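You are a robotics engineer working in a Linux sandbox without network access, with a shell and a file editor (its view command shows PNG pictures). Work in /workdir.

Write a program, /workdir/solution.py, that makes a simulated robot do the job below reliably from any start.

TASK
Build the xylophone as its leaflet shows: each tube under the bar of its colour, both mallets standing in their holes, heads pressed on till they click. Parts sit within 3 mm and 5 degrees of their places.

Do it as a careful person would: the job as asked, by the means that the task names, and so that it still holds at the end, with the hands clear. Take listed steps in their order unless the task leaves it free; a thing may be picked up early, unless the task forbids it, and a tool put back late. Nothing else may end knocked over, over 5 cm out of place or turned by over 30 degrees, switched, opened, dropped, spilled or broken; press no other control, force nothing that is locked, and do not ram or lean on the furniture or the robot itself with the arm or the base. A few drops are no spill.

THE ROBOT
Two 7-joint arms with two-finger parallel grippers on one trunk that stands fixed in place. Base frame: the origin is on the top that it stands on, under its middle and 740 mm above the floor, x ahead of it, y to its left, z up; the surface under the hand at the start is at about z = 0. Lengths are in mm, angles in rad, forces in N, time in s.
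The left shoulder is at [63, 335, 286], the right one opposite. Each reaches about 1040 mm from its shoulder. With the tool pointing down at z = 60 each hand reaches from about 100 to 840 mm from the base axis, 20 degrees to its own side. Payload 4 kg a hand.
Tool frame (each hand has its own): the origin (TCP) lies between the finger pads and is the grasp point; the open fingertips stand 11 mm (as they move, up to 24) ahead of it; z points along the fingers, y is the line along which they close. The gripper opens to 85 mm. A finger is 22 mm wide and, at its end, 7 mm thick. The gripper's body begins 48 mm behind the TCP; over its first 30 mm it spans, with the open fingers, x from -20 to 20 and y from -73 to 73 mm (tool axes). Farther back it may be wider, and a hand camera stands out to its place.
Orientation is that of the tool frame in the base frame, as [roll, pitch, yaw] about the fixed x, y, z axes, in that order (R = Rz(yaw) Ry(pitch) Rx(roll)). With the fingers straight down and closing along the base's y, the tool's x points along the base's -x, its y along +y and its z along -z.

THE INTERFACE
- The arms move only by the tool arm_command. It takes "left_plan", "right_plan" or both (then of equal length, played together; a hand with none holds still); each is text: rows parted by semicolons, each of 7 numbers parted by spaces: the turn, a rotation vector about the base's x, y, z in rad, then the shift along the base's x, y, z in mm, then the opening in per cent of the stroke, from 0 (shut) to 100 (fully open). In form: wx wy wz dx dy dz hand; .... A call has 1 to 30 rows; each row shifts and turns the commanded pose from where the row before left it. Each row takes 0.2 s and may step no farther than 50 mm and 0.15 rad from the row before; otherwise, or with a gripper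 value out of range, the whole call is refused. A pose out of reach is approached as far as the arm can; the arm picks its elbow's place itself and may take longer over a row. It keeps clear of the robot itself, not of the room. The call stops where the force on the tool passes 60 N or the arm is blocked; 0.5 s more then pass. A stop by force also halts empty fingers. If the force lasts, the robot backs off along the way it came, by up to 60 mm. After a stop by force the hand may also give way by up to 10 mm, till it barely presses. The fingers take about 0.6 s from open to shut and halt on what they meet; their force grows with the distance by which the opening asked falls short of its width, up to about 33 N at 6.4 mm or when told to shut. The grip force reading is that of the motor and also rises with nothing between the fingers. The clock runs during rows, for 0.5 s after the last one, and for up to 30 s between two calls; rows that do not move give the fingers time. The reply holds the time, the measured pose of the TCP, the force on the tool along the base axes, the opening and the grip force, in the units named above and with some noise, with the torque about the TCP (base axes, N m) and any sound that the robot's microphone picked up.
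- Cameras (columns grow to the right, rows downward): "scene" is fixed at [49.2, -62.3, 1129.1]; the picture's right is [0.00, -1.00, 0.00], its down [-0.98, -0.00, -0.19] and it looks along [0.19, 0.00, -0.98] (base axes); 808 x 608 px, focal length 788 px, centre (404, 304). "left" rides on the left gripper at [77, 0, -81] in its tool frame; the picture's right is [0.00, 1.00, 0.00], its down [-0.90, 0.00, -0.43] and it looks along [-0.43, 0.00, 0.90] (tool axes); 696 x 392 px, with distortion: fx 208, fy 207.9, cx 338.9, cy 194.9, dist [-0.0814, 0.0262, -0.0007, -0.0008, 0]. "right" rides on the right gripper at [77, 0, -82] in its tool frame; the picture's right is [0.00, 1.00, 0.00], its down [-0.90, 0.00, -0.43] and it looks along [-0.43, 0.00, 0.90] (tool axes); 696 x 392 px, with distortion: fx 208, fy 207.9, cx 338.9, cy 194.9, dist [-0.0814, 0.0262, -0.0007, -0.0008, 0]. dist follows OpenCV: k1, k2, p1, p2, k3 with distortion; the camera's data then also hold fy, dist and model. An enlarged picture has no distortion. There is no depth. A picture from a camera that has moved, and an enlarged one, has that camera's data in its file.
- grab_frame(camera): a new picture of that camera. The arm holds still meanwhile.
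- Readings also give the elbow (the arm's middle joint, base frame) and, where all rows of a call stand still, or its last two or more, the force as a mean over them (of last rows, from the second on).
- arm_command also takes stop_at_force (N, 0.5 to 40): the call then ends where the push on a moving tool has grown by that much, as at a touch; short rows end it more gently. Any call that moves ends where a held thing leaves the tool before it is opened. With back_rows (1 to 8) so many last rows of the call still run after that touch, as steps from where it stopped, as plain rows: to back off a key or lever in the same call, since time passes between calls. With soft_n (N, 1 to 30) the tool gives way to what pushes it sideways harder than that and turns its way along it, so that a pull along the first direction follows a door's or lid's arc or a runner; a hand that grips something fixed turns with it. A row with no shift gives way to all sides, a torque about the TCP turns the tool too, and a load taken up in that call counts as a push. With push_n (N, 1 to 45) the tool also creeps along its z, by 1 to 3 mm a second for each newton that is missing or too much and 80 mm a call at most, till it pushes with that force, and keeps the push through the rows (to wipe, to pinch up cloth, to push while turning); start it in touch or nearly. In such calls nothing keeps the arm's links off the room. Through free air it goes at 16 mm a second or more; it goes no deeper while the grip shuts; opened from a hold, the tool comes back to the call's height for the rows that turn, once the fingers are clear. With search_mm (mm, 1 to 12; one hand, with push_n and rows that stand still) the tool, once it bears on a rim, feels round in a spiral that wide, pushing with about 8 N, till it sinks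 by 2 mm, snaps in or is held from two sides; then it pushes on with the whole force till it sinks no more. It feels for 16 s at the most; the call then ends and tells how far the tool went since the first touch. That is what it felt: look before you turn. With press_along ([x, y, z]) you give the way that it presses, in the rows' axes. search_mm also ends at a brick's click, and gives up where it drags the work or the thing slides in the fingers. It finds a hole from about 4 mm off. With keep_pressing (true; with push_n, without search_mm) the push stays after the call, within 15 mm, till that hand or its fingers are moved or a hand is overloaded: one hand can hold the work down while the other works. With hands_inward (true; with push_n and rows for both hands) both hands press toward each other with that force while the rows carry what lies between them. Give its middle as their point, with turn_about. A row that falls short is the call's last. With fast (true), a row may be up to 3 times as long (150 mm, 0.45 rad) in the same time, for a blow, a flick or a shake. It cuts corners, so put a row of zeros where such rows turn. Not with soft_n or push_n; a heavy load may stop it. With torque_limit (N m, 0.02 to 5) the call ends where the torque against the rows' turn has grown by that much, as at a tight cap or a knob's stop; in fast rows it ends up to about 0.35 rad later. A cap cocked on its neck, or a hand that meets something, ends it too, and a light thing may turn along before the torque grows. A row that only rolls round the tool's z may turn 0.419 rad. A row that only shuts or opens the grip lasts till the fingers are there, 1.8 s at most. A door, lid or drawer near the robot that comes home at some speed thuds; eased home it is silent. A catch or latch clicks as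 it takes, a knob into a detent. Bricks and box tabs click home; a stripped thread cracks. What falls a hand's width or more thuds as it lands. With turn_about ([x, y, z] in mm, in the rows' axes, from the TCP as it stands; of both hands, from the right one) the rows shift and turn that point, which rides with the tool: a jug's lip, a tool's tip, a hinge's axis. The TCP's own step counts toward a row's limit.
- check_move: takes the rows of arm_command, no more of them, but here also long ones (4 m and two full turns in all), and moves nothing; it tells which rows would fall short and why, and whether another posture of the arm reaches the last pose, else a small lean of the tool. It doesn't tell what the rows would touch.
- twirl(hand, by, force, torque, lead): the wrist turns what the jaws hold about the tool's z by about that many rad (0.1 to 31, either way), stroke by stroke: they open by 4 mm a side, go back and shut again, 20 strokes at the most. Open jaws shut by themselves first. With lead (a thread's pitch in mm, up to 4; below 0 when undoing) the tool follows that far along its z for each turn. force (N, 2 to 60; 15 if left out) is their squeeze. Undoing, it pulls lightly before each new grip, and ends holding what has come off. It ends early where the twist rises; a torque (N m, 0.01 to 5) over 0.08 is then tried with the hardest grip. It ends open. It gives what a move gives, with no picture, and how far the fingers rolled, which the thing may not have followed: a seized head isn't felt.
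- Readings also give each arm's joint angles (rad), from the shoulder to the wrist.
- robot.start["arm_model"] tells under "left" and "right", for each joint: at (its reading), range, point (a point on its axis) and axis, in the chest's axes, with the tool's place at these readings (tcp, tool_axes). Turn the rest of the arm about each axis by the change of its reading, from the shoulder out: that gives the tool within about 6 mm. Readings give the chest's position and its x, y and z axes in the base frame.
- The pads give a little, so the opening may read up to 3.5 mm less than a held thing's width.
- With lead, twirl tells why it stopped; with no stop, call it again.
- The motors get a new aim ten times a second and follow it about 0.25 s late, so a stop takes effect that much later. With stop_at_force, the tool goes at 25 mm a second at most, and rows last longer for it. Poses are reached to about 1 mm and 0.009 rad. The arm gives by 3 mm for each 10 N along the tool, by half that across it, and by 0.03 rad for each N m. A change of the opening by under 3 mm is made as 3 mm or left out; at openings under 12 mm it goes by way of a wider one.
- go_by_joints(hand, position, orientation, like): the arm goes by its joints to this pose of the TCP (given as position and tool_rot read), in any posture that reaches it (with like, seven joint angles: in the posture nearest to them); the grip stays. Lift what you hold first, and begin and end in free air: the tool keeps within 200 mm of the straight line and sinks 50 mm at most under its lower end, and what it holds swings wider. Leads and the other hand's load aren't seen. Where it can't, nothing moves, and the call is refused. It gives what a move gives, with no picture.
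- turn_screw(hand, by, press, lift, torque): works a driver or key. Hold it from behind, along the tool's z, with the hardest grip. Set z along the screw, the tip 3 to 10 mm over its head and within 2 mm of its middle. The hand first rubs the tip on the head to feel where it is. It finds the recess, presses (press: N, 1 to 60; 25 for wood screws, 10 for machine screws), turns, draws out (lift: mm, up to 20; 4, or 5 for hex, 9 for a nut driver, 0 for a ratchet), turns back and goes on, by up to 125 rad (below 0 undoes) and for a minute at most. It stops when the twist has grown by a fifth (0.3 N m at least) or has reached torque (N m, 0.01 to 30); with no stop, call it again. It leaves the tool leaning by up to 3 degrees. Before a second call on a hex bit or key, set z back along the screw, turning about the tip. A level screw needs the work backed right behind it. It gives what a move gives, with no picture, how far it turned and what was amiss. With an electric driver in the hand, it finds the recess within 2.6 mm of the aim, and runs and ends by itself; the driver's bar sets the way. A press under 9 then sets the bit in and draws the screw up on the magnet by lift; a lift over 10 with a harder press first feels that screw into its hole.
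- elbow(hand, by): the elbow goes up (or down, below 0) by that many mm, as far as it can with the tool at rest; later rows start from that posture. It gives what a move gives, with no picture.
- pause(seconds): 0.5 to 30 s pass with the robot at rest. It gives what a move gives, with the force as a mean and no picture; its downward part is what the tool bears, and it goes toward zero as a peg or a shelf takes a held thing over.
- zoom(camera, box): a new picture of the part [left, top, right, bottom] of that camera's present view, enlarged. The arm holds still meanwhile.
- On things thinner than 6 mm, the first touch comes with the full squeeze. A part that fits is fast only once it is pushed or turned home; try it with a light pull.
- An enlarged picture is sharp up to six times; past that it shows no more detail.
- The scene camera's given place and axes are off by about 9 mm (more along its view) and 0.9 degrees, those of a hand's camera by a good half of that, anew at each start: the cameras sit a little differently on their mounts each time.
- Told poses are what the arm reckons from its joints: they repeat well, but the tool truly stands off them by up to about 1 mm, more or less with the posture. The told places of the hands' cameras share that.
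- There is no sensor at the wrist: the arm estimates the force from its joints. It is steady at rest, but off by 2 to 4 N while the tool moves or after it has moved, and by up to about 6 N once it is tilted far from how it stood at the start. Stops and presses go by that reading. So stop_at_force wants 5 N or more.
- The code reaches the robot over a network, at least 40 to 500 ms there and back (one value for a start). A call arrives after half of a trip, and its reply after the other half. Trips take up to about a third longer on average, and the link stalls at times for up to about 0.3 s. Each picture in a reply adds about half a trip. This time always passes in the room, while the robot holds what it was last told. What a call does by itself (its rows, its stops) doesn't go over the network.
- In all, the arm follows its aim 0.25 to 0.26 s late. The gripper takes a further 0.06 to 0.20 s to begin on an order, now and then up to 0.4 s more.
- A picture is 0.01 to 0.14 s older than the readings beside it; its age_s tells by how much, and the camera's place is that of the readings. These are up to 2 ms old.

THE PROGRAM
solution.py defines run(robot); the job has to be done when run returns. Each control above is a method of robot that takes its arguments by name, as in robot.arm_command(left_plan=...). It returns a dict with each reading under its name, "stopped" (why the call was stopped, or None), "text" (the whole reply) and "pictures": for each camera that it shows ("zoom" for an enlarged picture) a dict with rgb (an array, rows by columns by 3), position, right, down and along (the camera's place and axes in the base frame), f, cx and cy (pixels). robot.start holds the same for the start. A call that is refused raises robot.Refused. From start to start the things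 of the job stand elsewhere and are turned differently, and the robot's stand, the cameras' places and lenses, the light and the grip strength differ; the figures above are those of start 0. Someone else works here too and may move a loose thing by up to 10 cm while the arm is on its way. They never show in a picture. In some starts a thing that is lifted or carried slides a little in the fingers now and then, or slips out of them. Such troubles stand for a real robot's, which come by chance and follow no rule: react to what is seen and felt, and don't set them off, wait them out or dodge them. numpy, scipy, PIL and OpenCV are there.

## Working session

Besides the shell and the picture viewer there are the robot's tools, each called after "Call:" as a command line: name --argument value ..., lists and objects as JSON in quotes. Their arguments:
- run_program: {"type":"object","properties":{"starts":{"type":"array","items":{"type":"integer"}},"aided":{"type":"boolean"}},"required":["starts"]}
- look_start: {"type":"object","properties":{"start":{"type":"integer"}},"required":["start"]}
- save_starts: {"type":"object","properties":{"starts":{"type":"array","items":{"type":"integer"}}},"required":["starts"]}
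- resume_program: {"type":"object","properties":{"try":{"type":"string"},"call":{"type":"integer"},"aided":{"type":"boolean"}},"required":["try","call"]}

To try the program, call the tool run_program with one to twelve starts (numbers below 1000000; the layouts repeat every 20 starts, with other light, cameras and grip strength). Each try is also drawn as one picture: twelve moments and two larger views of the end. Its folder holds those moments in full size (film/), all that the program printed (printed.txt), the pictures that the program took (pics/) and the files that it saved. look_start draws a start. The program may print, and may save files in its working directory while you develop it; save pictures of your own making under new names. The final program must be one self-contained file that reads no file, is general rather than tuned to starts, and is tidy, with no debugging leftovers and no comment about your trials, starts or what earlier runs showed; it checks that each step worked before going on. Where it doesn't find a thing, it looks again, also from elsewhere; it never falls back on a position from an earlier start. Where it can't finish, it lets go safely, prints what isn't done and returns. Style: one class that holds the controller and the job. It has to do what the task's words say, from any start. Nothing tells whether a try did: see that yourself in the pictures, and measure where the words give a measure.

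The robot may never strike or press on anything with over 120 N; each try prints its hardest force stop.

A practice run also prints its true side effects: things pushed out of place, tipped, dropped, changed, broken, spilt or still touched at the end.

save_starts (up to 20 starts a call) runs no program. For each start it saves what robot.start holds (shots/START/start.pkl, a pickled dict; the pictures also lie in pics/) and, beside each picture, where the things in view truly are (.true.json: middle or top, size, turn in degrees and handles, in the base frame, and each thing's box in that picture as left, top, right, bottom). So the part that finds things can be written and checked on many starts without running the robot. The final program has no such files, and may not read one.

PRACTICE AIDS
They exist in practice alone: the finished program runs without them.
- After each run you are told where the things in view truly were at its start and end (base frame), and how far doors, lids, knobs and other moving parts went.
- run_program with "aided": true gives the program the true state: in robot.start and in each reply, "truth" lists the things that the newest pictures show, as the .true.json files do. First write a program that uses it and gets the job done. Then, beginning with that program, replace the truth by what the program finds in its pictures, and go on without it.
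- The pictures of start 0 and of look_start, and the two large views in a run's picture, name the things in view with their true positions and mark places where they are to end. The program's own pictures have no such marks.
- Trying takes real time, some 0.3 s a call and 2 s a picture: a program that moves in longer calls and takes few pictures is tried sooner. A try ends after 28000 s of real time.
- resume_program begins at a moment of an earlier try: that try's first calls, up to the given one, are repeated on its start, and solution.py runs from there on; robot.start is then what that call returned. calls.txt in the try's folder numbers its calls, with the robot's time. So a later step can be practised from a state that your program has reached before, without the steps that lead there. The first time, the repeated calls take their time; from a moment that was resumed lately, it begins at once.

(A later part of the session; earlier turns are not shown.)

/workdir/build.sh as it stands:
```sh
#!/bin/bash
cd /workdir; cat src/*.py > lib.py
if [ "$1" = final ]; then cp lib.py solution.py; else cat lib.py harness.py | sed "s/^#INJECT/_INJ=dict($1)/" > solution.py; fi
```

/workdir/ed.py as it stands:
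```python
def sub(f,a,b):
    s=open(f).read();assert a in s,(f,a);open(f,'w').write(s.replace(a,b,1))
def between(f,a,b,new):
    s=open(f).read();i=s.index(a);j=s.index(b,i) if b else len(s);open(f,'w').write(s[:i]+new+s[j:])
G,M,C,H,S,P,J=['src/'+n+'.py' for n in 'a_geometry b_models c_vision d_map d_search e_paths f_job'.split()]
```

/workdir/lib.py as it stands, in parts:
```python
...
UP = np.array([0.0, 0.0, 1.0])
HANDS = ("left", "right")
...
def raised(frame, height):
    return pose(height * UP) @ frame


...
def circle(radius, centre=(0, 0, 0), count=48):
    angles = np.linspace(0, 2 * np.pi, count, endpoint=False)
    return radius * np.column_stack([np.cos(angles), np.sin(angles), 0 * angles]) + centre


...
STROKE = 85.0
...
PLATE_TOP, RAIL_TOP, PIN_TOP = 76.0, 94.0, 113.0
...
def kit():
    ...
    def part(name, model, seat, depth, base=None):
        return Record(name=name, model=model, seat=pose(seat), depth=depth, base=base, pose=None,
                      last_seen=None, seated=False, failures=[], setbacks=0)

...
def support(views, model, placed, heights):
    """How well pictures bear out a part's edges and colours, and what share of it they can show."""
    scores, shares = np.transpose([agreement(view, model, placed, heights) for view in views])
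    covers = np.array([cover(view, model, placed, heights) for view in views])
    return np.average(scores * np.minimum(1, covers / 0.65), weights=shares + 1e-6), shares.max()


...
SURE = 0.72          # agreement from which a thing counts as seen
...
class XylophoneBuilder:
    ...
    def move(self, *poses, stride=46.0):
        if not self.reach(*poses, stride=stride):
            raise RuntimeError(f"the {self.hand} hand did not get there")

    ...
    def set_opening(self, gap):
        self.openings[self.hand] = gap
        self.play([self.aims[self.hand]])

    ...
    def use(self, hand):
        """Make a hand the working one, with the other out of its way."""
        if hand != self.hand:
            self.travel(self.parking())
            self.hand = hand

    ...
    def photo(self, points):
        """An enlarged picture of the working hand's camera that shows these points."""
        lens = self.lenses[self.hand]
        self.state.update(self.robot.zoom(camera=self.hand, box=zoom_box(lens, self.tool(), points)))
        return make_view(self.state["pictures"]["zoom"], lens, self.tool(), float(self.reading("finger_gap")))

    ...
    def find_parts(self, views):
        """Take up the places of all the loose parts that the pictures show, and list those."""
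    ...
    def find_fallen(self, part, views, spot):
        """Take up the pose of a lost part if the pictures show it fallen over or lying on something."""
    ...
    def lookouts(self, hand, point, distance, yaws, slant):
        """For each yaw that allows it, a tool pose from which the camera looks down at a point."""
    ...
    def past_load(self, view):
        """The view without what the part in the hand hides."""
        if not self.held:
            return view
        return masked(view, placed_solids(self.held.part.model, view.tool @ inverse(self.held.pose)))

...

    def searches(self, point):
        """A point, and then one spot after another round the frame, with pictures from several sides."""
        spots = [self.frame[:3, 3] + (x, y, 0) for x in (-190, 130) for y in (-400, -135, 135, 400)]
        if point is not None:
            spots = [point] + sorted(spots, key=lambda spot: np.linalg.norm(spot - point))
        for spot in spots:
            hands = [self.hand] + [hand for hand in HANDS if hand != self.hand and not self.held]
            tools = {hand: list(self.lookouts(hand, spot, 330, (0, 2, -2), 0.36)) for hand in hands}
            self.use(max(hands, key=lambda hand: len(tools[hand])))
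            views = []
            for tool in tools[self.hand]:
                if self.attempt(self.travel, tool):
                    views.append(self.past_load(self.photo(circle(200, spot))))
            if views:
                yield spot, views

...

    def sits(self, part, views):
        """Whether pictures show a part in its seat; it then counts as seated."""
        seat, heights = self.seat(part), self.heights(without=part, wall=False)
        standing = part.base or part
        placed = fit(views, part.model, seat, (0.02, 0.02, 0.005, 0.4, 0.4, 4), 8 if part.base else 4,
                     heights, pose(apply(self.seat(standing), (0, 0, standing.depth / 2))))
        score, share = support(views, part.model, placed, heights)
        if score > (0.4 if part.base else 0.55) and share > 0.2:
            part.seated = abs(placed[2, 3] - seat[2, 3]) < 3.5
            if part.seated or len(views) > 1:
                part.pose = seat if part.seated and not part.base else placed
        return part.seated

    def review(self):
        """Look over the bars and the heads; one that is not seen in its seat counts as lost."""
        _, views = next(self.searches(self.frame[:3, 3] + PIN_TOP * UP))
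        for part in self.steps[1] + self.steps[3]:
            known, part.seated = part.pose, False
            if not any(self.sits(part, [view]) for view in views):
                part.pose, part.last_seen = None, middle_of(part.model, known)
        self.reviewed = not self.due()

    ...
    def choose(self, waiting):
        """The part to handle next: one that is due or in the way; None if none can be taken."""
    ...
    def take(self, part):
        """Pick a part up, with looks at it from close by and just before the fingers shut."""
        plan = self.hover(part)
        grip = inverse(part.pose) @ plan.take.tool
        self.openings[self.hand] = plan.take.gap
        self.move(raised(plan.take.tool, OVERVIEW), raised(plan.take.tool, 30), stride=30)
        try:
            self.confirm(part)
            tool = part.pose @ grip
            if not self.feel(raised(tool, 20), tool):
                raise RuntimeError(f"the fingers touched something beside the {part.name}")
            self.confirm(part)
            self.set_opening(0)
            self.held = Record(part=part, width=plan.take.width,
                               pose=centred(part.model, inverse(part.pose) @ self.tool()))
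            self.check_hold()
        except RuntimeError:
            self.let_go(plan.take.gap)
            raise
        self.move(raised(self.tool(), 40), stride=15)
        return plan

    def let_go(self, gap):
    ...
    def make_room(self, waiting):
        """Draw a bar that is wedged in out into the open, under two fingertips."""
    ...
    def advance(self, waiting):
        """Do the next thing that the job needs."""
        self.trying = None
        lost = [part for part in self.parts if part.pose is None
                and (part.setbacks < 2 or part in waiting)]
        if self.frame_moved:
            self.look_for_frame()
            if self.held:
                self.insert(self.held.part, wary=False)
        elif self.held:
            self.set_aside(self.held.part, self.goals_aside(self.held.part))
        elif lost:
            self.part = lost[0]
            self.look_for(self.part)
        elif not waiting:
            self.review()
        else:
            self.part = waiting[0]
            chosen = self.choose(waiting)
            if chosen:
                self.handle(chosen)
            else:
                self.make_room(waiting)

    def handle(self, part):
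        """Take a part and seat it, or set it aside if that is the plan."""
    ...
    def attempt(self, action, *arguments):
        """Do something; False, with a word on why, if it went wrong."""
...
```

```bash
cd /workdir && for d in runs/0{11,12,13,14,15,16,17,18,19,20,21,22,23,24}_start*; do [ -f $d/log.txt ] || continue; python - "$d" <<'EOF'
import sys,re
L=open(sys.argv[1]+'/log.txt').read().split('\n')
last=-100
for k,l in enumerate(L):
    if 'slipped out' in l and '!!' in l and k-last>6:
        last=k
        if any('INJECT drop' in x for x in L[max(0,k-8):k]): continue
        calls=[x for x in L[max(0,k-12):k] if ' #' in x][-2:]
        pos=[re.search(r'(arm|go_) (.) (\d+) .*?(\[[^\]]*\]) F',x) for x in calls]
        name=re.search(r'the (\w+ \w+) sl',l)[1]
        tr=[x.split('TRUE')[1] for x in L[k:k+60] if 'TRUE '+name.split()[0]+'-dot' in x][:1]
        print(sys.argv[1][5:],l.split()[0],l.split()[2],name,[(p[3],p[4]) for p in pos if p],tr)
EOF
done
```

```text
011_start127 459.1 take blue bar [('5', '[236.7, 260.6, 25.6]'), ('1', '[236.9, 260.7, 26.0]')] [' blue-dot bar [271.0, 178.0, 6.0] -98.0 0']
013_start122 387.6 take blue bar [('1', '[545.1, 280.8, 29.1]'), ('4', '[545.7, 280.3, 69.5]')] [' blue-dot bar [379.0, -72.0, 172.0] -91.0 1']
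013_start131 404.1 take blue bar [('1', '[354.0, 7.3, 26.7]'), ('4', '[354.7, 7.3, 66.7]')] [' blue-dot bar [354.0, -6.0, 6.0] -88.0 0']
013_start134 456.0 take red bar [('1', '[251.0, -170.3, 29.6]'), ('4', '[251.0, -169.9, 70.0]')] [' red-dot bar [247.0, -170.0, 6.0] 87.0 0']
013_start136 351.9 travel orange bar [('4', '[298.0, -161.3, 69.2]'), ('9', '[298.7, -193.7, 170.7]')] [' orange-dot bar [360.0, -170.0, 6.0] -92.0 0']
013_start139 393.4 take orange bar [('1', '[383.2, 295.7, 29.2]'), ('4', '[383.1, 295.6, 69.1]')] [' orange-dot bar [378.0, 298.0, 6.0] -98.0 0']
014_start148 303.5 take orange bar [('1', '[171.1, -134.4, 28.9]'), ('4', '[171.7, -134.5, 68.9]')] [' orange-dot bar [217.0, -128.0, 6.0] 97.0 0']
014_start149 469.8 travel blue bar [('4', '[393.7, 265.4, 67.4]'), ('16', '[382.9, -44.2, 175.4]')] [' blue-dot bar [421.0, 134.0, 6.0] -130.0 0']
015_start162 332.9 take yellow bar [('1', '[440.2, 429.6, 27.4]'), ('4', '[440.5, 429.5, 67.2]')] [' yellow-dot bar [441.0, 435.0, 6.0] -96.0 0']
015_start169 342.8 take yellow bar [('1', '[484.7, 320.4, 26.4]'), ('4', '[485.0, 320.6, 66.6]')] [' yellow-dot bar [484.0, 321.0, 6.0] -90.0 0']
015_start174 411.7 take blue bar [('1', '[141.7, -85.5, 29.2]'), ('4', '[142.0, -85.1, 68.9]')] [' blue-dot bar [135.0, -78.0, 6.0] 109.0 0']
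015_start174 445.3 take blue bar [('1', '[141.3, -75.9, 29.3]'), ('4', '[141.5, -76.3, 69.7]')] [' blue-dot bar [136.0, -83.0, 6.0] 103.0 0']
016_start185 344.0 travel yellow bar [('4', '[429.6, 405.6, 68.0]'), ('15', '[378.7, 9.2, 195.3]')] [' yellow-dot bar [376.0, -9.0, 100.0] 90.0 180']
017_start201 152.4 travel blue tube [('4', '[194.1, -251.5, 91.8]'), ('11', '[247.6, -200.3, 181.3]')] []
017_start201 442.5 take blue tube [('4', '[208.0, -284.9, 50.2]'), ('4', '[207.7, -285.1, 120.5]')] []
017_start203 596.4 travel blue bar [('4', '[362.4, -38.7, 67.0]'), ('16', '[356.3, -110.7, 152.6]')] [' blue-dot bar [362.0, -51.0, 14.0] 141.0 90']
018_start202 588.9 take second stick [('4', '[271.6, -227.7, 62.6]'), ('4', '[271.2, -227.7, 132.8]')] []
018_start202 637.9 take second stick [('4', '[270.9, -226.7, 63.8]'), ('4', '[270.7, -226.7, 133.5]')] []
018_start206 684.0 take second stick [('4', '[490.7, -351.7, 60.4]'), ('4', '[490.7, -351.9, 130.1]')] []
018_start206 806.2 travel first head [('3', '[405.6, -226.9, 266.6]'), ('16', '[381.0, -66.5, 192.1]')] []
018_start208 237.5 take blue tube [('4', '[316.7, -703.7, 52.5]'), ('4', '[316.7, -703.1, 122.9]')] []
018_start208 308.8 take blue tube [('4', '[317.6, -705.8, 52.8]'), ('4', '[317.6, -705.8, 122.9]')] []
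018_start208 373.7 take blue tube [('4', '[318.8, -710.0, 53.5]'), ('4', '[318.4, -710.0, 123.6]')] []
018_start208 437.0 take blue tube [('4', '[324.6, -715.3, 52.5]'), ('4', '[324.6, -714.5, 122.5]')] []
018_start208 503.6 take blue tube [('4', '[324.5, -716.4, 52.6]'), ('4', '[324.7, -715.9, 122.5]')] []
018_start208 574.9 take blue tube [('4', '[324.7, -718.8, 53.0]'), ('4', '[324.7, -718.7, 123.1]')] []
018_start208 644.5 take blue tube [('4', '[327.9, -720.2, 52.9]'), ('4', '[327.6, -720.5, 123.0]')] []
018_start208 710.1 take blue tube [('4', '[329.7, -727.3, 52.1]'), ('4', '[328.9, -727.2, 122.1]')] []
018_start208 783.7 take blue tube [('4', '[332.8, -731.7, 51.1]'), ('4', '[333.0, -732.0, 121.6]')] []
018_start209 630.9 take first stick [('4', '[408.4, -414.0, 61.7]'), ('4', '[408.3, -414.6, 132.3]')] []
018_start214 473.8 enter green tube [('6', '[232.1, -484.6, 130.3]'), ('6', '[232.0, -484.6, 122.1]')] []
018_start214 548.2 enter green tube [('6', '[232.9, -484.6, 126.9]'), ('5', '[232.9, -485.9, 118.9]')] []
019_start220 944.2 take first stick [('4', '[552.6, -653.0, 92.0]'), ('4', '[552.8, -652.9, 161.8]')] []
019_start225 1022.6 take first stick [('4', '[324.4, -235.8, 63.1]'), ('4', '[324.2, -235.9, 133.4]')] []
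019_start225 1313.8 enter first head [('3', '[419.4, -121.2, 247.3]'), ('2', '[423.4, -114.0, 216.8]')] []
019_start226 361.9 travel yellow bar [('4', '[405.6, 304.2, 66.9]'), ('15', '[396.0, 170.7, 153.5]')] [' yellow-dot bar [398.0, 224.0, 6.0] -91.0 0']
019_start226 453.4 travel red bar [('4', '[493.0, 190.0, 67.4]'), ('15', '[505.2, 240.9, 143.5]')] [' red-dot bar [432.0, 171.0, 6.0] -100.0 0']
019_start227 372.2 take green bar [('1', '[194.9, 108.0, 26.8]'), ('4', '[195.0, 108.1, 67.5]')] [' green-dot bar [257.0, 127.0, 6.0] -73.0 0']
019_start228 535.9 travel second head [('3', '[297.2, -426.1, 264.0]'), ('17', '[397.0, 39.0, 77.5]')] []
020_start230 380.2 travel blue bar [('4', '[474.6, 384.2, 66.5]'), ('17', '[463.5, 332.4, 152.6]')] [' blue-dot bar [483.0, 458.0, 14.0] 150.0 90']
020_start233 355.4 travel yellow bar [('4', '[362.8, 422.0, 66.7]'), ('15', '[373.3, 310.2, 153.0]')] [' yellow-dot bar [371.0, 364.0, 6.0] -81.0 0']
020_start238 336.9 travel green bar [('4', '[367.0, -123.3, 67.5]'), ('12', '[355.8, -194.8, 158.2]')] [' green-dot bar [363.0, -126.0, 6.0] -71.0 0']
022_start241 442.8 take orange bar [('1', '[470.5, 177.1, 27.0]'), ('4', '[471.4, 177.3, 67.5]')] [' orange-dot bar [397.0, 174.0, 6.0] -87.0 0']
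022_start242 513.5 take red bar [('4', '[383.9, 302.8, 71.4]'), ('4', '[384.0, 303.2, 141.5]')] [' red-dot bar [433.0, 360.0, 6.0] 42.0 0']
023_start241 493.4 take blue bar [('1', '[449.4, 278.7, 26.3]'), ('4', '[449.7, 278.4, 66.7]')] [' blue-dot bar [449.0, 233.0, 6.0] -90.0 180']
```

```bash
cd /workdir && cat > p6.py <<'EOF'
from ed import *
between(J,'    def searches(self, point):','    def sits(self, part, views):','''    def spots(self, point):
        """Where to look for a thing: at a point, if there is one, and then all round the frame."""
        spots = [self.frame[:3, 3] + (x, y, 0) for x in (-190, 130) for y in (-400, -135, 135, 400)]
        if point is None:
            return spots
        return [point] + sorted(spots, key=lambda spot: np.linalg.norm(spot - point))

    def look_at(self, spot, yaws=(0, 2, -2)):
        """Pictures of a spot from several sides, by the hand that gets most of them."""
        hands = [self.hand] + [hand for hand in HANDS if hand != self.hand and not self.held]
        tools = {hand: list(self.lookouts(hand, spot, 330, yaws, 0.36)) for hand in hands}
        self.use(max(hands, key=lambda hand: len(tools[hand])))
        return [self.past_load(self.photo(circle(200, spot)))
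                for tool in tools[self.hand] if self.attempt(self.travel, tool)]

    def look_for_frame(self):
        spots = self.spots(self.frame[:3, 3] + PLATE_TOP * UP)
        if not any(map(self.find_frame, filter(None, map(self.look_at, spots)))):
            raise RuntimeError("the frame is not in sight")
        self.frame_moved = False

    def look_for(self, part):
        """Search for a lost part, which may be in its seat, lie as it was laid out, or have fallen."""
        part.searches += 1
        self.set_opening(STROKE)
        for spot in self.spots(part.last_seen):
            views = self.look_at(spot)
            if not views:
                continue
            if any(self.sits(part, [view]) for view in views) or self.sits(part, views):
                return
            self.find_parts(views)
            heights = self.heights(without=part, wall=False)
            if part.pose is None or support(views, part.model, part.pose, heights)[0] < SURE:
                self.find_fallen(part, views + self.look_at(spot, (-1, 1, 2.8)), spot)
            if part.pose is not None:
                return
        raise RuntimeError(f"the {part.name} is not in sight")

''')
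sub(J,'''        _, views = next(self.searches(self.frame[:3, 3] + PIN_TOP * UP))
''','''        views = self.look_at(self.frame[:3, 3] + PIN_TOP * UP)
''')
sub(J,'''        lost = [part for part in self.parts if part.pose is None
                and (part.setbacks < 2 or part in waiting)]
''','''        found = [part for part in waiting if part.pose is not None]
        lost = [part for part in self.parts if part.pose is None
                and (part.searches < 2 or part in waiting and not found)]
''')
sub(J,'''            self.part = waiting[0]
            chosen = self.choose(waiting)
            if chosen:
                self.handle(chosen)
            else:
                self.make_room(waiting)
''','''            self.part = found[0]
            chosen = self.choose(found)
            if chosen:
                self.handle(chosen)
            else:
                self.make_room(found)
''')
sub(J,'''        self.move(raised(self.tool(), 40), stride=15)
        return plan
''','''        part.searches = 0
        self.move(raised(self.tool(), 40), stride=15)
        return plan
''')
sub(M,'failures=[], setbacks=0)','failures=[], setbacks=0, searches=0)')
EOF
python p6.py && ./build.sh "bar=(2,.45)" && python -c "import lib"
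```

```text
(no output)
```

Call:
run_program --starts '[258,259,260,261,262,263,264,265]' --aided true

```text
start 258: the program ran to its end; ended at 845 s after 539 calls; force stops 0; side effects: none; picture: runs/025_start258/film.png
truly, at the start (base frame, mm): red resonator tube middle [220.0, -579.0, 37.0], turned -120.0 degrees; red-dot bar middle [414.0, -66.0, 6.0], turned -94.0 degrees; orange resonator tube middle [432.0, -294.0, 33.0], turned 137.0 degrees; orange-dot bar middle [348.0, -175.0, 6.0], turned -91.0 degrees; yellow resonator tube middle [527.0, -613.0, 29.0], turned -107.0 degrees; yellow-dot bar middle [399.0, 84.0, 6.0], turned -87.0 degrees; green resonator tube middle [453.0, -767.0, 24.0], turned -32.0 degrees; green-dot bar middle [366.0, -123.0, 6.0], turned -86.0 degrees; blue resonator tube middle [373.0, -583.0, 21.0], turned 74.0 degrees; blue-dot bar middle [242.0, -6.0, 6.0], turned -84.0 degrees; mallet stick middle [382.0, -654.0, 19.0], turned -93.0 degrees; mallet stick middle [380.0, -703.0, 19.0], turned -93.0 degrees; mallet head middle [274.0, -549.0, 12.0], turned -103.0 degrees; mallet head middle [429.0, -512.0, 12.0], turned -32.0 degrees; brown pizza-style box inner wall middle [195.0, -891.0, 2.0], turned to -0.0 degrees (shut 90.0, open 0.0); brown pizza-style box wall top middle [195.0, -920.0, 2.0], turned to -0.0 degrees (shut 90.0, open 0.0)
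truly, at the end (base frame, mm): red resonator tube middle [328.0, -255.0, 51.0], turned 0.0 degrees; red-dot bar middle [328.0, -255.0, 100.0], turned -90.0 degrees; orange resonator tube middle [328.0, -297.0, 55.0], turned 136.0 degrees; orange-dot bar middle [329.0, -298.0, 100.0], turned -90.0 degrees; yellow resonator tube middle [328.0, -339.0, 59.0], turned -15.0 degrees; yellow-dot bar middle [328.0, -339.0, 100.0], turned -90.0 degrees; green resonator tube middle [328.0, -382.0, 64.0], turned -45.0 degrees; green-dot bar middle [328.0, -381.0, 100.0], turned -90.0 degrees; blue resonator tube middle [328.0, -423.0, 67.0], turned 91.0 degrees; blue-dot bar middle [328.0, -423.0, 100.0], turned -90.0 degrees; mallet stick middle [296.0, -475.0, 116.0], turned 32.0 degrees; mallet stick middle [360.0, -475.0, 116.0], turned 20.0 degrees; mallet head middle [296.0, -475.0, 199.0], turned -28.0 degrees; mallet head middle [360.0, -475.0, 199.0], turned -47.0 degrees
truly, parts that move: brown pizza-style box inner wall turns from 90 (shut) to 0 (open) degrees: -0 at the start, -0 to -0 on the way, -0 at the end; brown pizza-style box wall top turns from 90 (shut) to 0 (open) degrees: -0 at the start, -0 to -0 on the way, -0 at the end; brown pizza-style box left front ear turns from 90 (shut) to 0 (open) degrees: -0 at the start, -0 to -0 on the way, -0 at the end
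Setback: the yellow tube is not where it was.
Setback: the blue bar slipped out.
Setback: the green bar slipped out.
Setback: the orange bar slipped out.
The xylophone is built.

start 259: the program ran to its end; ended at 1209 s after 568 calls; force stops 0; side effects: none; picture: runs/025_start259/film.png
truly, at the start (base frame, mm): red resonator tube middle [347.0, -208.0, 37.0], turned 143.0 degrees; red-dot bar middle [377.0, 293.0, 6.0], turned -92.0 degrees; orange resonator tube middle [219.0, 57.0, 33.0], turned 89.0 degrees; orange-dot bar middle [494.0, 86.0, 6.0], turned 10.0 degrees; yellow resonator tube middle [194.0, -271.0, 29.0], turned 144.0 degrees; yellow-dot bar middle [418.0, 417.0, 6.0], turned -86.0 degrees; green resonator tube middle [285.0, -279.0, 24.0], turned -34.0 degrees; green-dot bar middle [214.0, 181.0, 6.0], turned 70.0 degrees; blue resonator tube middle [157.0, -117.0, 21.0], turned -37.0 degrees; blue-dot bar middle [406.0, 354.0, 6.0], turned -80.0 degrees; mallet stick middle [461.0, -294.0, 19.0], turned -108.0 degrees; mallet stick middle [446.0, -340.0, 19.0], turned -108.0 degrees; mallet head middle [421.0, -221.0, 12.0], turned 159.0 degrees; mallet head middle [265.0, -344.0, 12.0], turned 165.0 degrees; xylophone leaflet middle [634.0, 37.0, 133.0], turned -90.0 degrees; xylophone frame middle [378.0, -10.0, 57.0], turned -90.0 degrees
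truly, at the end (base frame, mm): red resonator tube middle [380.0, 93.0, 51.0], turned 141.0 degrees; red-dot bar middle [380.0, 80.0, 108.0], turned -90.0 degrees; orange resonator tube middle [379.0, 51.0, 55.0], turned 90.0 degrees; orange-dot bar middle [379.0, 50.0, 100.0], turned 90.0 degrees; yellow resonator tube middle [378.0, 10.0, 59.0], turned 141.0 degrees; yellow-dot bar middle [379.0, 9.0, 100.0], turned -90.0 degrees; green resonator tube middle [378.0, -32.0, 64.0], turned 14.0 degrees; green-dot bar middle [378.0, -32.0, 100.0], turned -90.0 degrees; blue resonator tube middle [378.0, -75.0, 67.0], turned 16.0 degrees; blue-dot bar middle [378.0, -75.0, 100.0], turned -90.0 degrees; mallet stick middle [461.0, -294.0, 19.0], turned -108.0 degrees; mallet stick middle [446.0, -340.0, 19.0], turned -108.0 degrees; mallet head middle [421.0, -221.0, 12.0], turned 159.0 degrees; mallet head middle [265.0, -344.0, 12.0], turned 165.0 degrees; brown pizza-style box right front ear middle [127.0, -601.0, 2.0], turned to -0.0 degrees (shut 90.0, open 0.0); yellow plug middle [223.0, 624.0, 6.0], turned 148.0 degrees
truly, parts that move: brown pizza-style box right front ear turns from 90 (shut) to 0 (open) degrees: -0 at the start, -0 to -0 on the way, -0 at the end; brown pizza-style box right side turns from 90 (shut) to 0 (open) degrees: 0 at the start, 0 to 0 on the way, 0 at the end; brown pizza-style box left front ear turns from 90 (shut) to 0 (open) degrees: -0 at the start, -0 to -0 on the way, -0 at the end; brown pizza-style box front wall turns from 90 (shut) to 0 (open) degrees: -0 at the start, -0 to -0 on the way, -0 at the end; brown pizza-style box wall top turns from 90 (shut) to 0 (open) degrees: -0 at the start, -0 to -0 on the way, -0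 at the end; brown pizza-style box inner wall turns from 90 (shut) to 0 (open) degrees: -0 at the start, -0 to -0 on the way, -0 at the end
Setback: the blue tube is not where it was.
Setback: the blue bar slipped out.
Setback: the red bar slipped out.
Setback: the red bar slipped out.
Setback: there is no grip on the red bar.
Setback: there is no grip on the red bar.
Setback: there is no grip on the red bar.
Setback: there is no grip on the red bar.
Setback: there is no grip on the red bar.
Setback: there is no grip on the red bar.
Setback: there is no grip on the red bar.
Setback: there is no grip on the red bar.
Not in place: red bar, first stick, second stick, first head, second head.

start 260: the program ran to its end; ended at 664 s after 456 calls; force stops 0; side effects: none; picture: runs/025_start260/film.png
truly, at the start (base frame, mm): red resonator tube middle [317.0, -357.0, 37.0], turned -146.0 degrees; red-dot bar middle [351.0, 202.0, 6.0], turned -90.0 degrees; orange resonator tube middle [182.0, -164.0, 33.0], turned 13.0 degrees; orange-dot bar middle [404.0, 72.0, 6.0], turned -80.0 degrees; yellow resonator tube middle [278.0, -203.0, 29.0], turned 1.0 degrees; yellow-dot bar middle [501.0, 320.0, 6.0], turned -74.0 degrees; green resonator tube middle [205.0, -76.0, 24.0], turned -167.0 degrees; green-dot bar middle [342.0, 150.0, 6.0], turned -95.0 degrees; blue resonator tube middle [480.0, -178.0, 21.0], turned 116.0 degrees; blue-dot bar middle [398.0, 249.0, 6.0], turned -89.0 degrees; mallet stick middle [371.0, -416.0, 19.0], turned -93.0 degrees; mallet stick middle [368.0, -464.0, 19.0], turned -94.0 degrees; mallet head middle [413.0, -296.0, 12.0], turned -75.0 degrees; mallet head middle [488.0, -480.0, 12.0], turned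 -35.0 degrees; stick rest middle [370.0, -440.0, 10.0], turned -94.0 degrees; xylophone leaflet middle [615.0, -120.0, 133.0], turned -91.0 degrees
truly, at the end (base frame, mm): red resonator tube middle [377.0, -6.0, 51.0], turned 15.0 degrees; red-dot bar middle [378.0, -5.0, 100.0], turned -90.0 degrees; orange resonator tube middle [378.0, -47.0, 55.0], turned -32.0 degrees; orange-dot bar middle [378.0, -47.0, 100.0], turned -90.0 degrees; yellow resonator tube middle [378.0, -89.0, 59.0], turned -45.0 degrees; yellow-dot bar middle [378.0, -89.0, 100.0], turned -90.0 degrees; green resonator tube middle [378.0, -131.0, 64.0], turned -152.0 degrees; green-dot bar middle [378.0, -131.0, 100.0], turned -90.0 degrees; blue resonator tube middle [378.0, -173.0, 67.0], turned 75.0 degrees; blue-dot bar middle [378.0, -173.0, 100.0], turned 90.0 degrees; mallet stick middle [346.0, -225.0, 116.0], turned -179.0 degrees; mallet stick middle [411.0, -224.0, 116.0], turned 92.0 degrees; mallet head middle [411.0, -224.0, 199.0], turned 0.0 degrees; mallet head middle [346.0, -225.0, 199.0], turned -6.0 degrees; brown pizza-style box right front ear middle [127.0, -701.0, 2.0], turned to -0.0 degrees (shut 90.0, open 0.0); brown pizza-style box inner wall middle [245.0, -641.0, 2.0], turned to -0.0 degrees (shut 90.0, open 0.0)
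truly, parts that move: brown pizza-style box right front ear turns from 90 (shut) to 0 (open) degrees: -0 at the start, -0 to -0 on the way, -0 at the end; brown pizza-style box inner wall turns from 90 (shut) to 0 (open) degrees: -0 at the start, -0 to -0 on the way, -0 at the end; brown pizza-style box left front ear turns from 90 (shut) to 0 (open) degrees: -0 at the start, -0 to -0 on the way, -0 at the end; brown pizza-style box wall top turns from 90 (shut) to 0 (open) degrees: -0 at the start, -0 to -0 on the way, -0 at the end
Setback: the green bar slipped out.
Setback: the yellow bar slipped out.
The xylophone is built.

start 261: the program ran to its end; ended at 1028 s after 557 calls; force stops 0; side effects: none; picture: runs/025_start261/film.png
truly, at the start (base frame, mm): red resonator tube middle [463.0, -208.0, 37.0], turned -100.0 degrees; red-dot bar middle [214.0, 34.0, 6.0], turned 0.0 degrees; orange resonator tube middle [207.0, -371.0, 33.0], turned -45.0 degrees; orange-dot bar middle [392.0, 172.0, 6.0], turned -87.0 degrees; yellow resonator tube middle [495.0, -140.0, 29.0], turned -11.0 degrees; yellow-dot bar middle [403.0, 396.0, 6.0], turned -68.0 degrees; green resonator tube middle [364.0, -233.0, 24.0], turned -124.0 degrees; green-dot bar middle [384.0, 228.0, 6.0], turned -90.0 degrees; blue resonator tube middle [188.0, -255.0, 21.0], turned -62.0 degrees; blue-dot bar middle [425.0, 297.0, 6.0], turned -70.0 degrees; mallet stick middle [429.0, -338.0, 19.0], turned -121.0 degrees; mallet stick middle [404.0, -380.0, 19.0], turned -121.0 degrees; mallet head middle [486.0, -78.0, 12.0], turned -133.0 degrees; mallet head middle [301.0, -184.0, 12.0], turned -170.0 degrees; xylophone frame middle [378.0, -10.0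, 57.0], turned -90.0 degrees; xylophone leaflet middle [627.0, 4.0, 133.0], turned -89.0 degrees
truly, at the end (base frame, mm): red resonator tube middle [378.0, 95.0, 51.0], turned -102.0 degrees; red-dot bar middle [379.0, 96.0, 100.0], turned 90.0 degrees; orange resonator tube middle [378.0, 53.0, 55.0], turned -180.0 degrees; orange-dot bar middle [379.0, 54.0, 100.0], turned -90.0 degrees; yellow resonator tube middle [379.0, 11.0, 59.0], turned -24.0 degrees; yellow-dot bar middle [378.0, 12.0, 100.0], turned 90.0 degrees; green resonator tube middle [377.0, -31.0, 64.0], turned -126.0 degrees; green-dot bar middle [378.0, -30.0, 100.0], turned -90.0 degrees; blue resonator tube middle [378.0, -72.0, 67.0], turned -75.0 degrees; blue-dot bar middle [379.0, -72.0, 100.0], turned -90.0 degrees; mallet stick middle [347.0, -125.0, 116.0], turned 180.0 degrees; mallet stick middle [410.0, -125.0, 116.0], turned 64.0 degrees; mallet head middle [347.0, -125.0, 199.0], turned 92.0 degrees; mallet head middle [410.0, -125.0, 199.0], turned -35.0 degrees; brown pizza-style box right front ear middle [127.0, -601.0, 2.0], turned to -0.0 degrees (shut 90.0, open 0.0); brown pizza-style box right side middle [127.0, -703.0, 2.0], turned to 0.0 degrees (shut 90.0, open 0.0)
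truly, parts that move: brown pizza-style box right front ear turns from 90 (shut) to 0 (open) degrees: -0 at the start, -0 to -0 on the way, -0 at the end; brown pizza-style box right side turns from 90 (shut) to 0 (open) degrees: 0 at the start, 0 to 0 on the way, 0 at the end; brown pizza-style box left front ear turns from 90 (shut) to 0 (open) degrees: -0 at the start, -0 to -0 on the way, -0 at the end; brown pizza-style box front wall turns from 90 (shut) to 0 (open) degrees: -0 at the start, -0 to -0 on the way, -0 at the end; brown pizza-style box wall top turns from 90 (shut) to 0 (open) degrees: -0 at the start, -0 to -0 on the way, -0 at the end; brown pizza-style box inner wall turns from 90 (shut) to 0 (open) degrees: -0 at the start, -0 to -0 on the way, -0 at the end
Setback: the blue bar slipped out.
Setback: the yellow bar slipped out.
The xylophone is built.

start 262: the program ran to its end; ended at 667 s after 481 calls; force stops 0; side effects: none; picture: runs/025_start262/film.png
truly, at the start (base frame, mm): red resonator tube middle [211.0, -265.0, 37.0], turned -58.0 degrees; red-dot bar middle [337.0, 284.0, 6.0], turned -81.0 degrees; orange resonator tube middle [240.0, -34.0, 33.0], turned 11.0 degrees; orange-dot bar middle [151.0, 26.0, 6.0], turned 156.0 degrees; yellow resonator tube middle [318.0, -236.0, 29.0], turned 141.0 degrees; yellow-dot bar middle [439.0, 428.0, 6.0], turned -99.0 degrees; green resonator tube middle [422.0, -221.0, 24.0], turned 175.0 degrees; green-dot bar middle [381.0, 205.0, 6.0], turned 96.0 degrees; blue resonator tube middle [477.0, 109.0, 21.0], turned -98.0 degrees; blue-dot bar middle [540.0, 280.0, 6.0], turned 100.0 degrees; mallet stick middle [346.0, -334.0, 19.0], turned -58.0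 degrees; mallet stick middle [371.0, -376.0, 19.0], turned -59.0 degrees; mallet head middle [213.0, -112.0, 12.0], turned -29.0 degrees; mallet head middle [277.0, 101.0, 12.0], turned 4.0 degrees; xylophone frame middle [378.0, -10.0, 57.0], turned -90.0 degrees; stick rest middle [359.0, -355.0, 10.0], turned -58.0 degrees
truly, at the end (base frame, mm): red resonator tube middle [378.0, 95.0, 51.0], turned -177.0 degrees; red-dot bar middle [379.0, 95.0, 100.0], turned -90.0 degrees; orange resonator tube middle [379.0, 53.0, 55.0], turned 14.0 degrees; orange-dot bar middle [379.0, 53.0, 100.0], turned 90.0 degrees; yellow resonator tube middle [378.0, 11.0, 59.0], turned 138.0 degrees; yellow-dot bar middle [378.0, 11.0, 100.0], turned -90.0 degrees; green resonator tube middle [378.0, -31.0, 64.0], turned 173.0 degrees; green-dot bar middle [378.0, -31.0, 100.0], turned 90.0 degrees; blue resonator tube middle [378.0, -73.0, 67.0], turned -129.0 degrees; blue-dot bar middle [378.0, -73.0, 100.0], turned 90.0 degrees; mallet stick middle [409.0, -125.0, 116.0], turned 92.0 degrees; mallet stick middle [347.0, -125.0, 116.0], turned 154.0 degrees; mallet head middle [409.0, -125.0, 199.0], turned -59.0 degrees; mallet head middle [347.0, -125.0, 199.0], turned -27.0 degrees; yellow plug middle [223.0, 624.0, 6.0], turned 148.0 degrees; brown pizza-style box right front ear middle [127.0, -601.0, 2.0], turned to -0.0 degrees (shut 90.0, open 0.0)
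truly, parts that move: brown pizza-style box right front ear turns from 90 (shut) to 0 (open) degrees: -0 at the start, -0 to -0 on the way, -0 at the end; brown pizza-style box right side turns from 90 (shut) to 0 (open) degrees: 0 at the start, 0 to 0 on the way, 0 at the end; brown pizza-style box left front ear turns from 90 (shut) to 0 (open) degrees: -0 at the start, -0 to -0 on the way, -0 at the end; brown pizza-style box front wall turns from 90 (shut) to 0 (open) degrees: -0 at the start, -0 to -0 on the way, -0 at the end; brown pizza-style box wall top turns from 90 (shut) to 0 (open) degrees: -0 at the start, -0 to -0 on the way, -0 at the end; brown pizza-style box inner wall turns from 90 (shut) to 0 (open) degrees: -0 at the start, -0 to -0 on the way, -0 at the end
Setback: the yellow bar slipped out.
Setback: the orange bar slipped out.
Setback: the orange bar is not where it was.
The xylophone is built.

start 263: the program ran to its end; ended at 928 s after 566 calls; force stops 0; side effects: none; picture: runs/025_start263/film.png
truly, at the start (base frame, mm): red resonator tube middle [149.0, -619.0, 37.0], turned -52.0 degrees; red-dot bar middle [305.0, -104.0, 6.0], turned -94.0 degrees; orange resonator tube middle [219.0, -480.0, 33.0], turned -8.0 degrees; orange-dot bar middle [262.0, -227.0, 6.0], turned -99.0 degrees; yellow resonator tube middle [297.0, -644.0, 29.0], turned -96.0 degrees; yellow-dot bar middle [370.0, 31.0, 6.0], turned 86.0 degrees; green resonator tube middle [198.0, -298.0, 24.0], turned -127.0 degrees; green-dot bar middle [348.0, -167.0, 6.0], turned -91.0 degrees; blue resonator tube middle [247.0, -645.0, 21.0], turned 77.0 degrees; blue-dot bar middle [362.0, -39.0, 6.0], turned -84.0 degrees;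 mallet stick middle [463.0, -754.0, 19.0], turned -106.0 degrees; mallet stick middle [449.0, -801.0, 19.0], turned -106.0 degrees; mallet head middle [350.0, -742.0, 12.0], turned 97.0 degrees; mallet head middle [213.0, -593.0, 12.0], turned -57.0 degrees; xylophone leaflet middle [550.0, -387.0, 133.0], turned -90.0 degrees; blue patch lead middle [432.0, 129.0, 3.0]
truly, at the end (base frame, mm): red resonator tube middle [328.0, -305.0, 51.0], turned 82.0 degrees; red-dot bar middle [329.0, -305.0, 100.0], turned 90.0 degrees; orange resonator tube middle [328.0, -347.0, 55.0], turned -40.0 degrees; orange-dot bar middle [329.0, -348.0, 100.0], turned 90.0 degrees; yellow resonator tube middle [328.0, -389.0, 59.0], turned -109.0 degrees; yellow-dot bar middle [329.0, -390.0, 100.0], turned 90.0 degrees; green resonator tube middle [328.0, -431.0, 64.0], turned -108.0 degrees; green-dot bar middle [328.0, -431.0, 100.0], turned -90.0 degrees; blue resonator tube middle [328.0, -474.0, 67.0], turned 75.0 degrees; blue-dot bar middle [329.0, -474.0, 100.0], turned -90.0 degrees; mallet stick middle [296.0, -525.0, 116.0], turned 11.0 degrees; mallet stick middle [361.0, -526.0, 116.0], turned -31.0 degrees; mallet head middle [361.0, -526.0, 199.0], turned 128.0 degrees; mallet head middle [296.0, -525.0, 199.0], turned -56.0 degrees
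truly, parts that move: brown pizza-style box inner wall turns from 90 (shut) to 0 (open) degrees: -0 at the start, -0 to -0 on the way, -0 at the end; brown pizza-style box left front ear turns from 90 (shut) to 0 (open) degrees: -0 at the start, -0 to -0 on the way, -0 at the end; brown pizza-style box wall top turns from 90 (shut) to 0 (open) degrees: -0 at the start, -0 to -0 on the way, -0 at the end
Setback: the orange bar slipped out.
Setback: the red bar slipped out.
The xylophone is built.

start 264: the program ran to its end; ended at 685 s after 471 calls; force stops 0; side effects: none; picture: runs/025_start264/film.png
truly, at the start (base frame, mm): red resonator tube middle [432.0, -223.0, 37.0], turned 6.0 degrees; red-dot bar middle [357.0, 345.0, 6.0], turned -93.0 degrees; orange resonator tube middle [358.0, -235.0, 33.0], turned 99.0 degrees; orange-dot bar middle [82.0, 120.0, 6.0], turned 112.0 degrees; yellow resonator tube middle [223.0, 101.0, 29.0], turned 71.0 degrees; yellow-dot bar middle [478.0, 469.0, 6.0], turned -84.0 degrees; green resonator tube middle [368.0, -154.0, 24.0], turned -15.0 degrees; green-dot bar middle [255.0, 239.0, 6.0], turned 116.0 degrees; blue resonator tube middle [129.0, 20.0, 21.0], turned -148.0 degrees; blue-dot bar middle [267.0, 432.0, 6.0], turned -64.0 degrees; mallet stick middle [411.0, -297.0, 19.0], turned -96.0 degrees; mallet stick middle [406.0, -345.0, 19.0], turned -96.0 degrees; mallet head middle [186.0, -115.0, 12.0], turned -112.0 degrees; mallet head middle [236.0, -147.0, 12.0], turned -107.0 degrees; xylophone leaflet middle [570.0, 52.0, 133.0], turned -89.0 degrees; xylophone frame middle [328.0, 40.0, 57.0], turned -90.0 degrees
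truly, at the end (base frame, mm): red resonator tube middle [328.0, 145.0, 51.0], turned 8.0 degrees; red-dot bar middle [329.0, 145.0, 100.0], turned -90.0 degrees; orange resonator tube middle [328.0, 103.0, 55.0], turned 100.0 degrees; orange-dot bar middle [329.0, 104.0, 100.0], turned -90.0 degrees; yellow resonator tube middle [328.0, 62.0, 59.0], turned -46.0 degrees; yellow-dot bar middle [328.0, 62.0, 100.0], turned -90.0 degrees; green resonator tube middle [329.0, 18.0, 64.0], turned -14.0 degrees; green-dot bar middle [328.0, 19.0, 100.0], turned 91.0 degrees; blue resonator tube middle [328.0, -23.0, 67.0], turned -105.0 degrees; blue-dot bar middle [329.0, -23.0, 100.0], turned -90.0 degrees; mallet stick middle [360.0, -75.0, 116.0], turned 55.0 degrees; mallet stick middle [296.0, -75.0, 116.0], turned 11.0 degrees; mallet head middle [360.0, -75.0, 199.0], turned -141.0 degrees; mallet head middle [296.0, -76.0, 199.0], turned -92.0 degrees; yellow plug middle [173.0, 674.0, 6.0], turned 148.0 degrees; brown pizza-style box middle [195.0, -653.0, 2.0], turned -180.0 degrees
truly, parts that move: brown pizza-style box right side turns from 90 (shut) to 0 (open) degrees: 0 at the start, 0 to 0 on the way, 0 at the end; brown pizza-style box left side turns from 90 (shut) to 0 (open) degrees: 0 at the start, 0 to 0 on the way, 0 at the end; brown pizza-style box left front ear turns from 90 (shut) to 0 (open) degrees: -0 at the start, -0 to -0 on the way, -0 at the end; brown pizza-style box front wall turns from 90 (shut) to 0 (open) degrees: -0 at the start, -0 to -0 on the way, -0 at the end
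Setback: the green bar slipped out.
Setback: the orange bar is not where it was.
The xylophone is built.

start 265: the program ran to its end; ended at 649 s after 463 calls; force stops 0; side effects: none; picture: runs/025_start265/film.png
truly, at the start (base frame, mm): red resonator tube middle [370.0, -429.0, 37.0], turned 104.0 degrees; red-dot bar middle [365.0, 277.0, 6.0], turned -96.0 degrees; orange resonator tube middle [488.0, -29.0, 33.0], turned 65.0 degrees; orange-dot bar middle [221.0, -55.0, 6.0], turned -163.0 degrees; yellow resonator tube middle [552.0, -192.0, 29.0], turned 12.0 degrees; yellow-dot bar middle [429.0, 406.0, 6.0], turned -83.0 degrees; green resonator tube middle [139.0, -172.0, 24.0], turned -146.0 degrees; green-dot bar middle [310.0, 204.0, 6.0], turned -100.0 degrees; blue resonator tube middle [418.0, -230.0, 21.0], turned -104.0 degrees; blue-dot bar middle [417.0, 338.0, 6.0], turned -96.0 degrees; mallet stick middle [408.0, -326.0, 19.0], turned -90.0 degrees; mallet stick middle [408.0, -374.0, 19.0], turned -90.0 degrees; mallet head middle [356.0, -218.0, 12.0], turned 37.0 degrees; mallet head middle [254.0, -195.0, 12.0], turned -9.0 degrees; xylophone leaflet middle [625.0, 60.0, 133.0], turned -90.0 degrees; xylophone frame middle [378.0, -10.0, 57.0], turned -90.0 degrees
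truly, at the end (base frame, mm): red resonator tube middle [378.0, 95.0, 51.0], turned 180.0 degrees; red-dot bar middle [378.0, 96.0, 100.0], turned -90.0 degrees; orange resonator tube middle [378.0, 53.0, 55.0], turned 97.0 degrees; orange-dot bar middle [378.0, 53.0, 100.0], turned -90.0 degrees; yellow resonator tube middle [377.0, 11.0, 59.0], turned 15.0 degrees; yellow-dot bar middle [379.0, 11.0, 100.0], turned -90.0 degrees; green resonator tube middle [378.0, -31.0, 64.0], turned -113.0 degrees; green-dot bar middle [379.0, -31.0, 100.0], turned -90.0 degrees; blue resonator tube middle [378.0, -73.0, 67.0], turned -75.0 degrees; blue-dot bar middle [378.0, -73.0, 100.0], turned -90.0 degrees; mallet stick middle [411.0, -125.0, 116.0], turned -167.0 degrees; mallet stick middle [346.0, -125.0, 116.0], turned 155.0 degrees; mallet head middle [411.0, -124.0, 199.0], turned 66.0 degrees; mallet head middle [346.0, -125.0, 199.0], turned 21.0 degrees; brown pizza-style box right front ear middle [127.0, -601.0, 2.0], turned to -0.0 degrees (shut 90.0, open 0.0); brown pizza-style box right side middle [127.0, -703.0, 2.0], turned to 0.0 degrees (shut 90.0, open 0.0)
truly, parts that move: brown pizza-style box right front ear turns from 90 (shut) to 0 (open) degrees: -0 at the start, -0 to -0 on the way, -0 at the end; brown pizza-style box right side turns from 90 (shut) to 0 (open) degrees: 0 at the start, 0 to 0 on the way, 0 at the end; brown pizza-style box left front ear turns from 90 (shut) to 0 (open) degrees: -0 at the start, -0 to -0 on the way, -0 at the end; brown pizza-style box front wall turns from 90 (shut) to 0 (open) degrees: -0 at the start, -0 to -0 on the way, -0 at the end; brown pizza-style box wall top turns from 90 (shut) to 0 (open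) degrees: -0 at the start, -0 to -0 on the way, -0 at the end; brown pizza-style box inner wall turns from 90 (shut) to 0 (open) degrees: -0 at the start, -0 to -0 on the way, -0 at the end
Setback: the orange bar is not seen between the fingers.
Setback: the red bar slipped out.
Setback: the first head is not seen between the fingers.
The xylophone is built.
```

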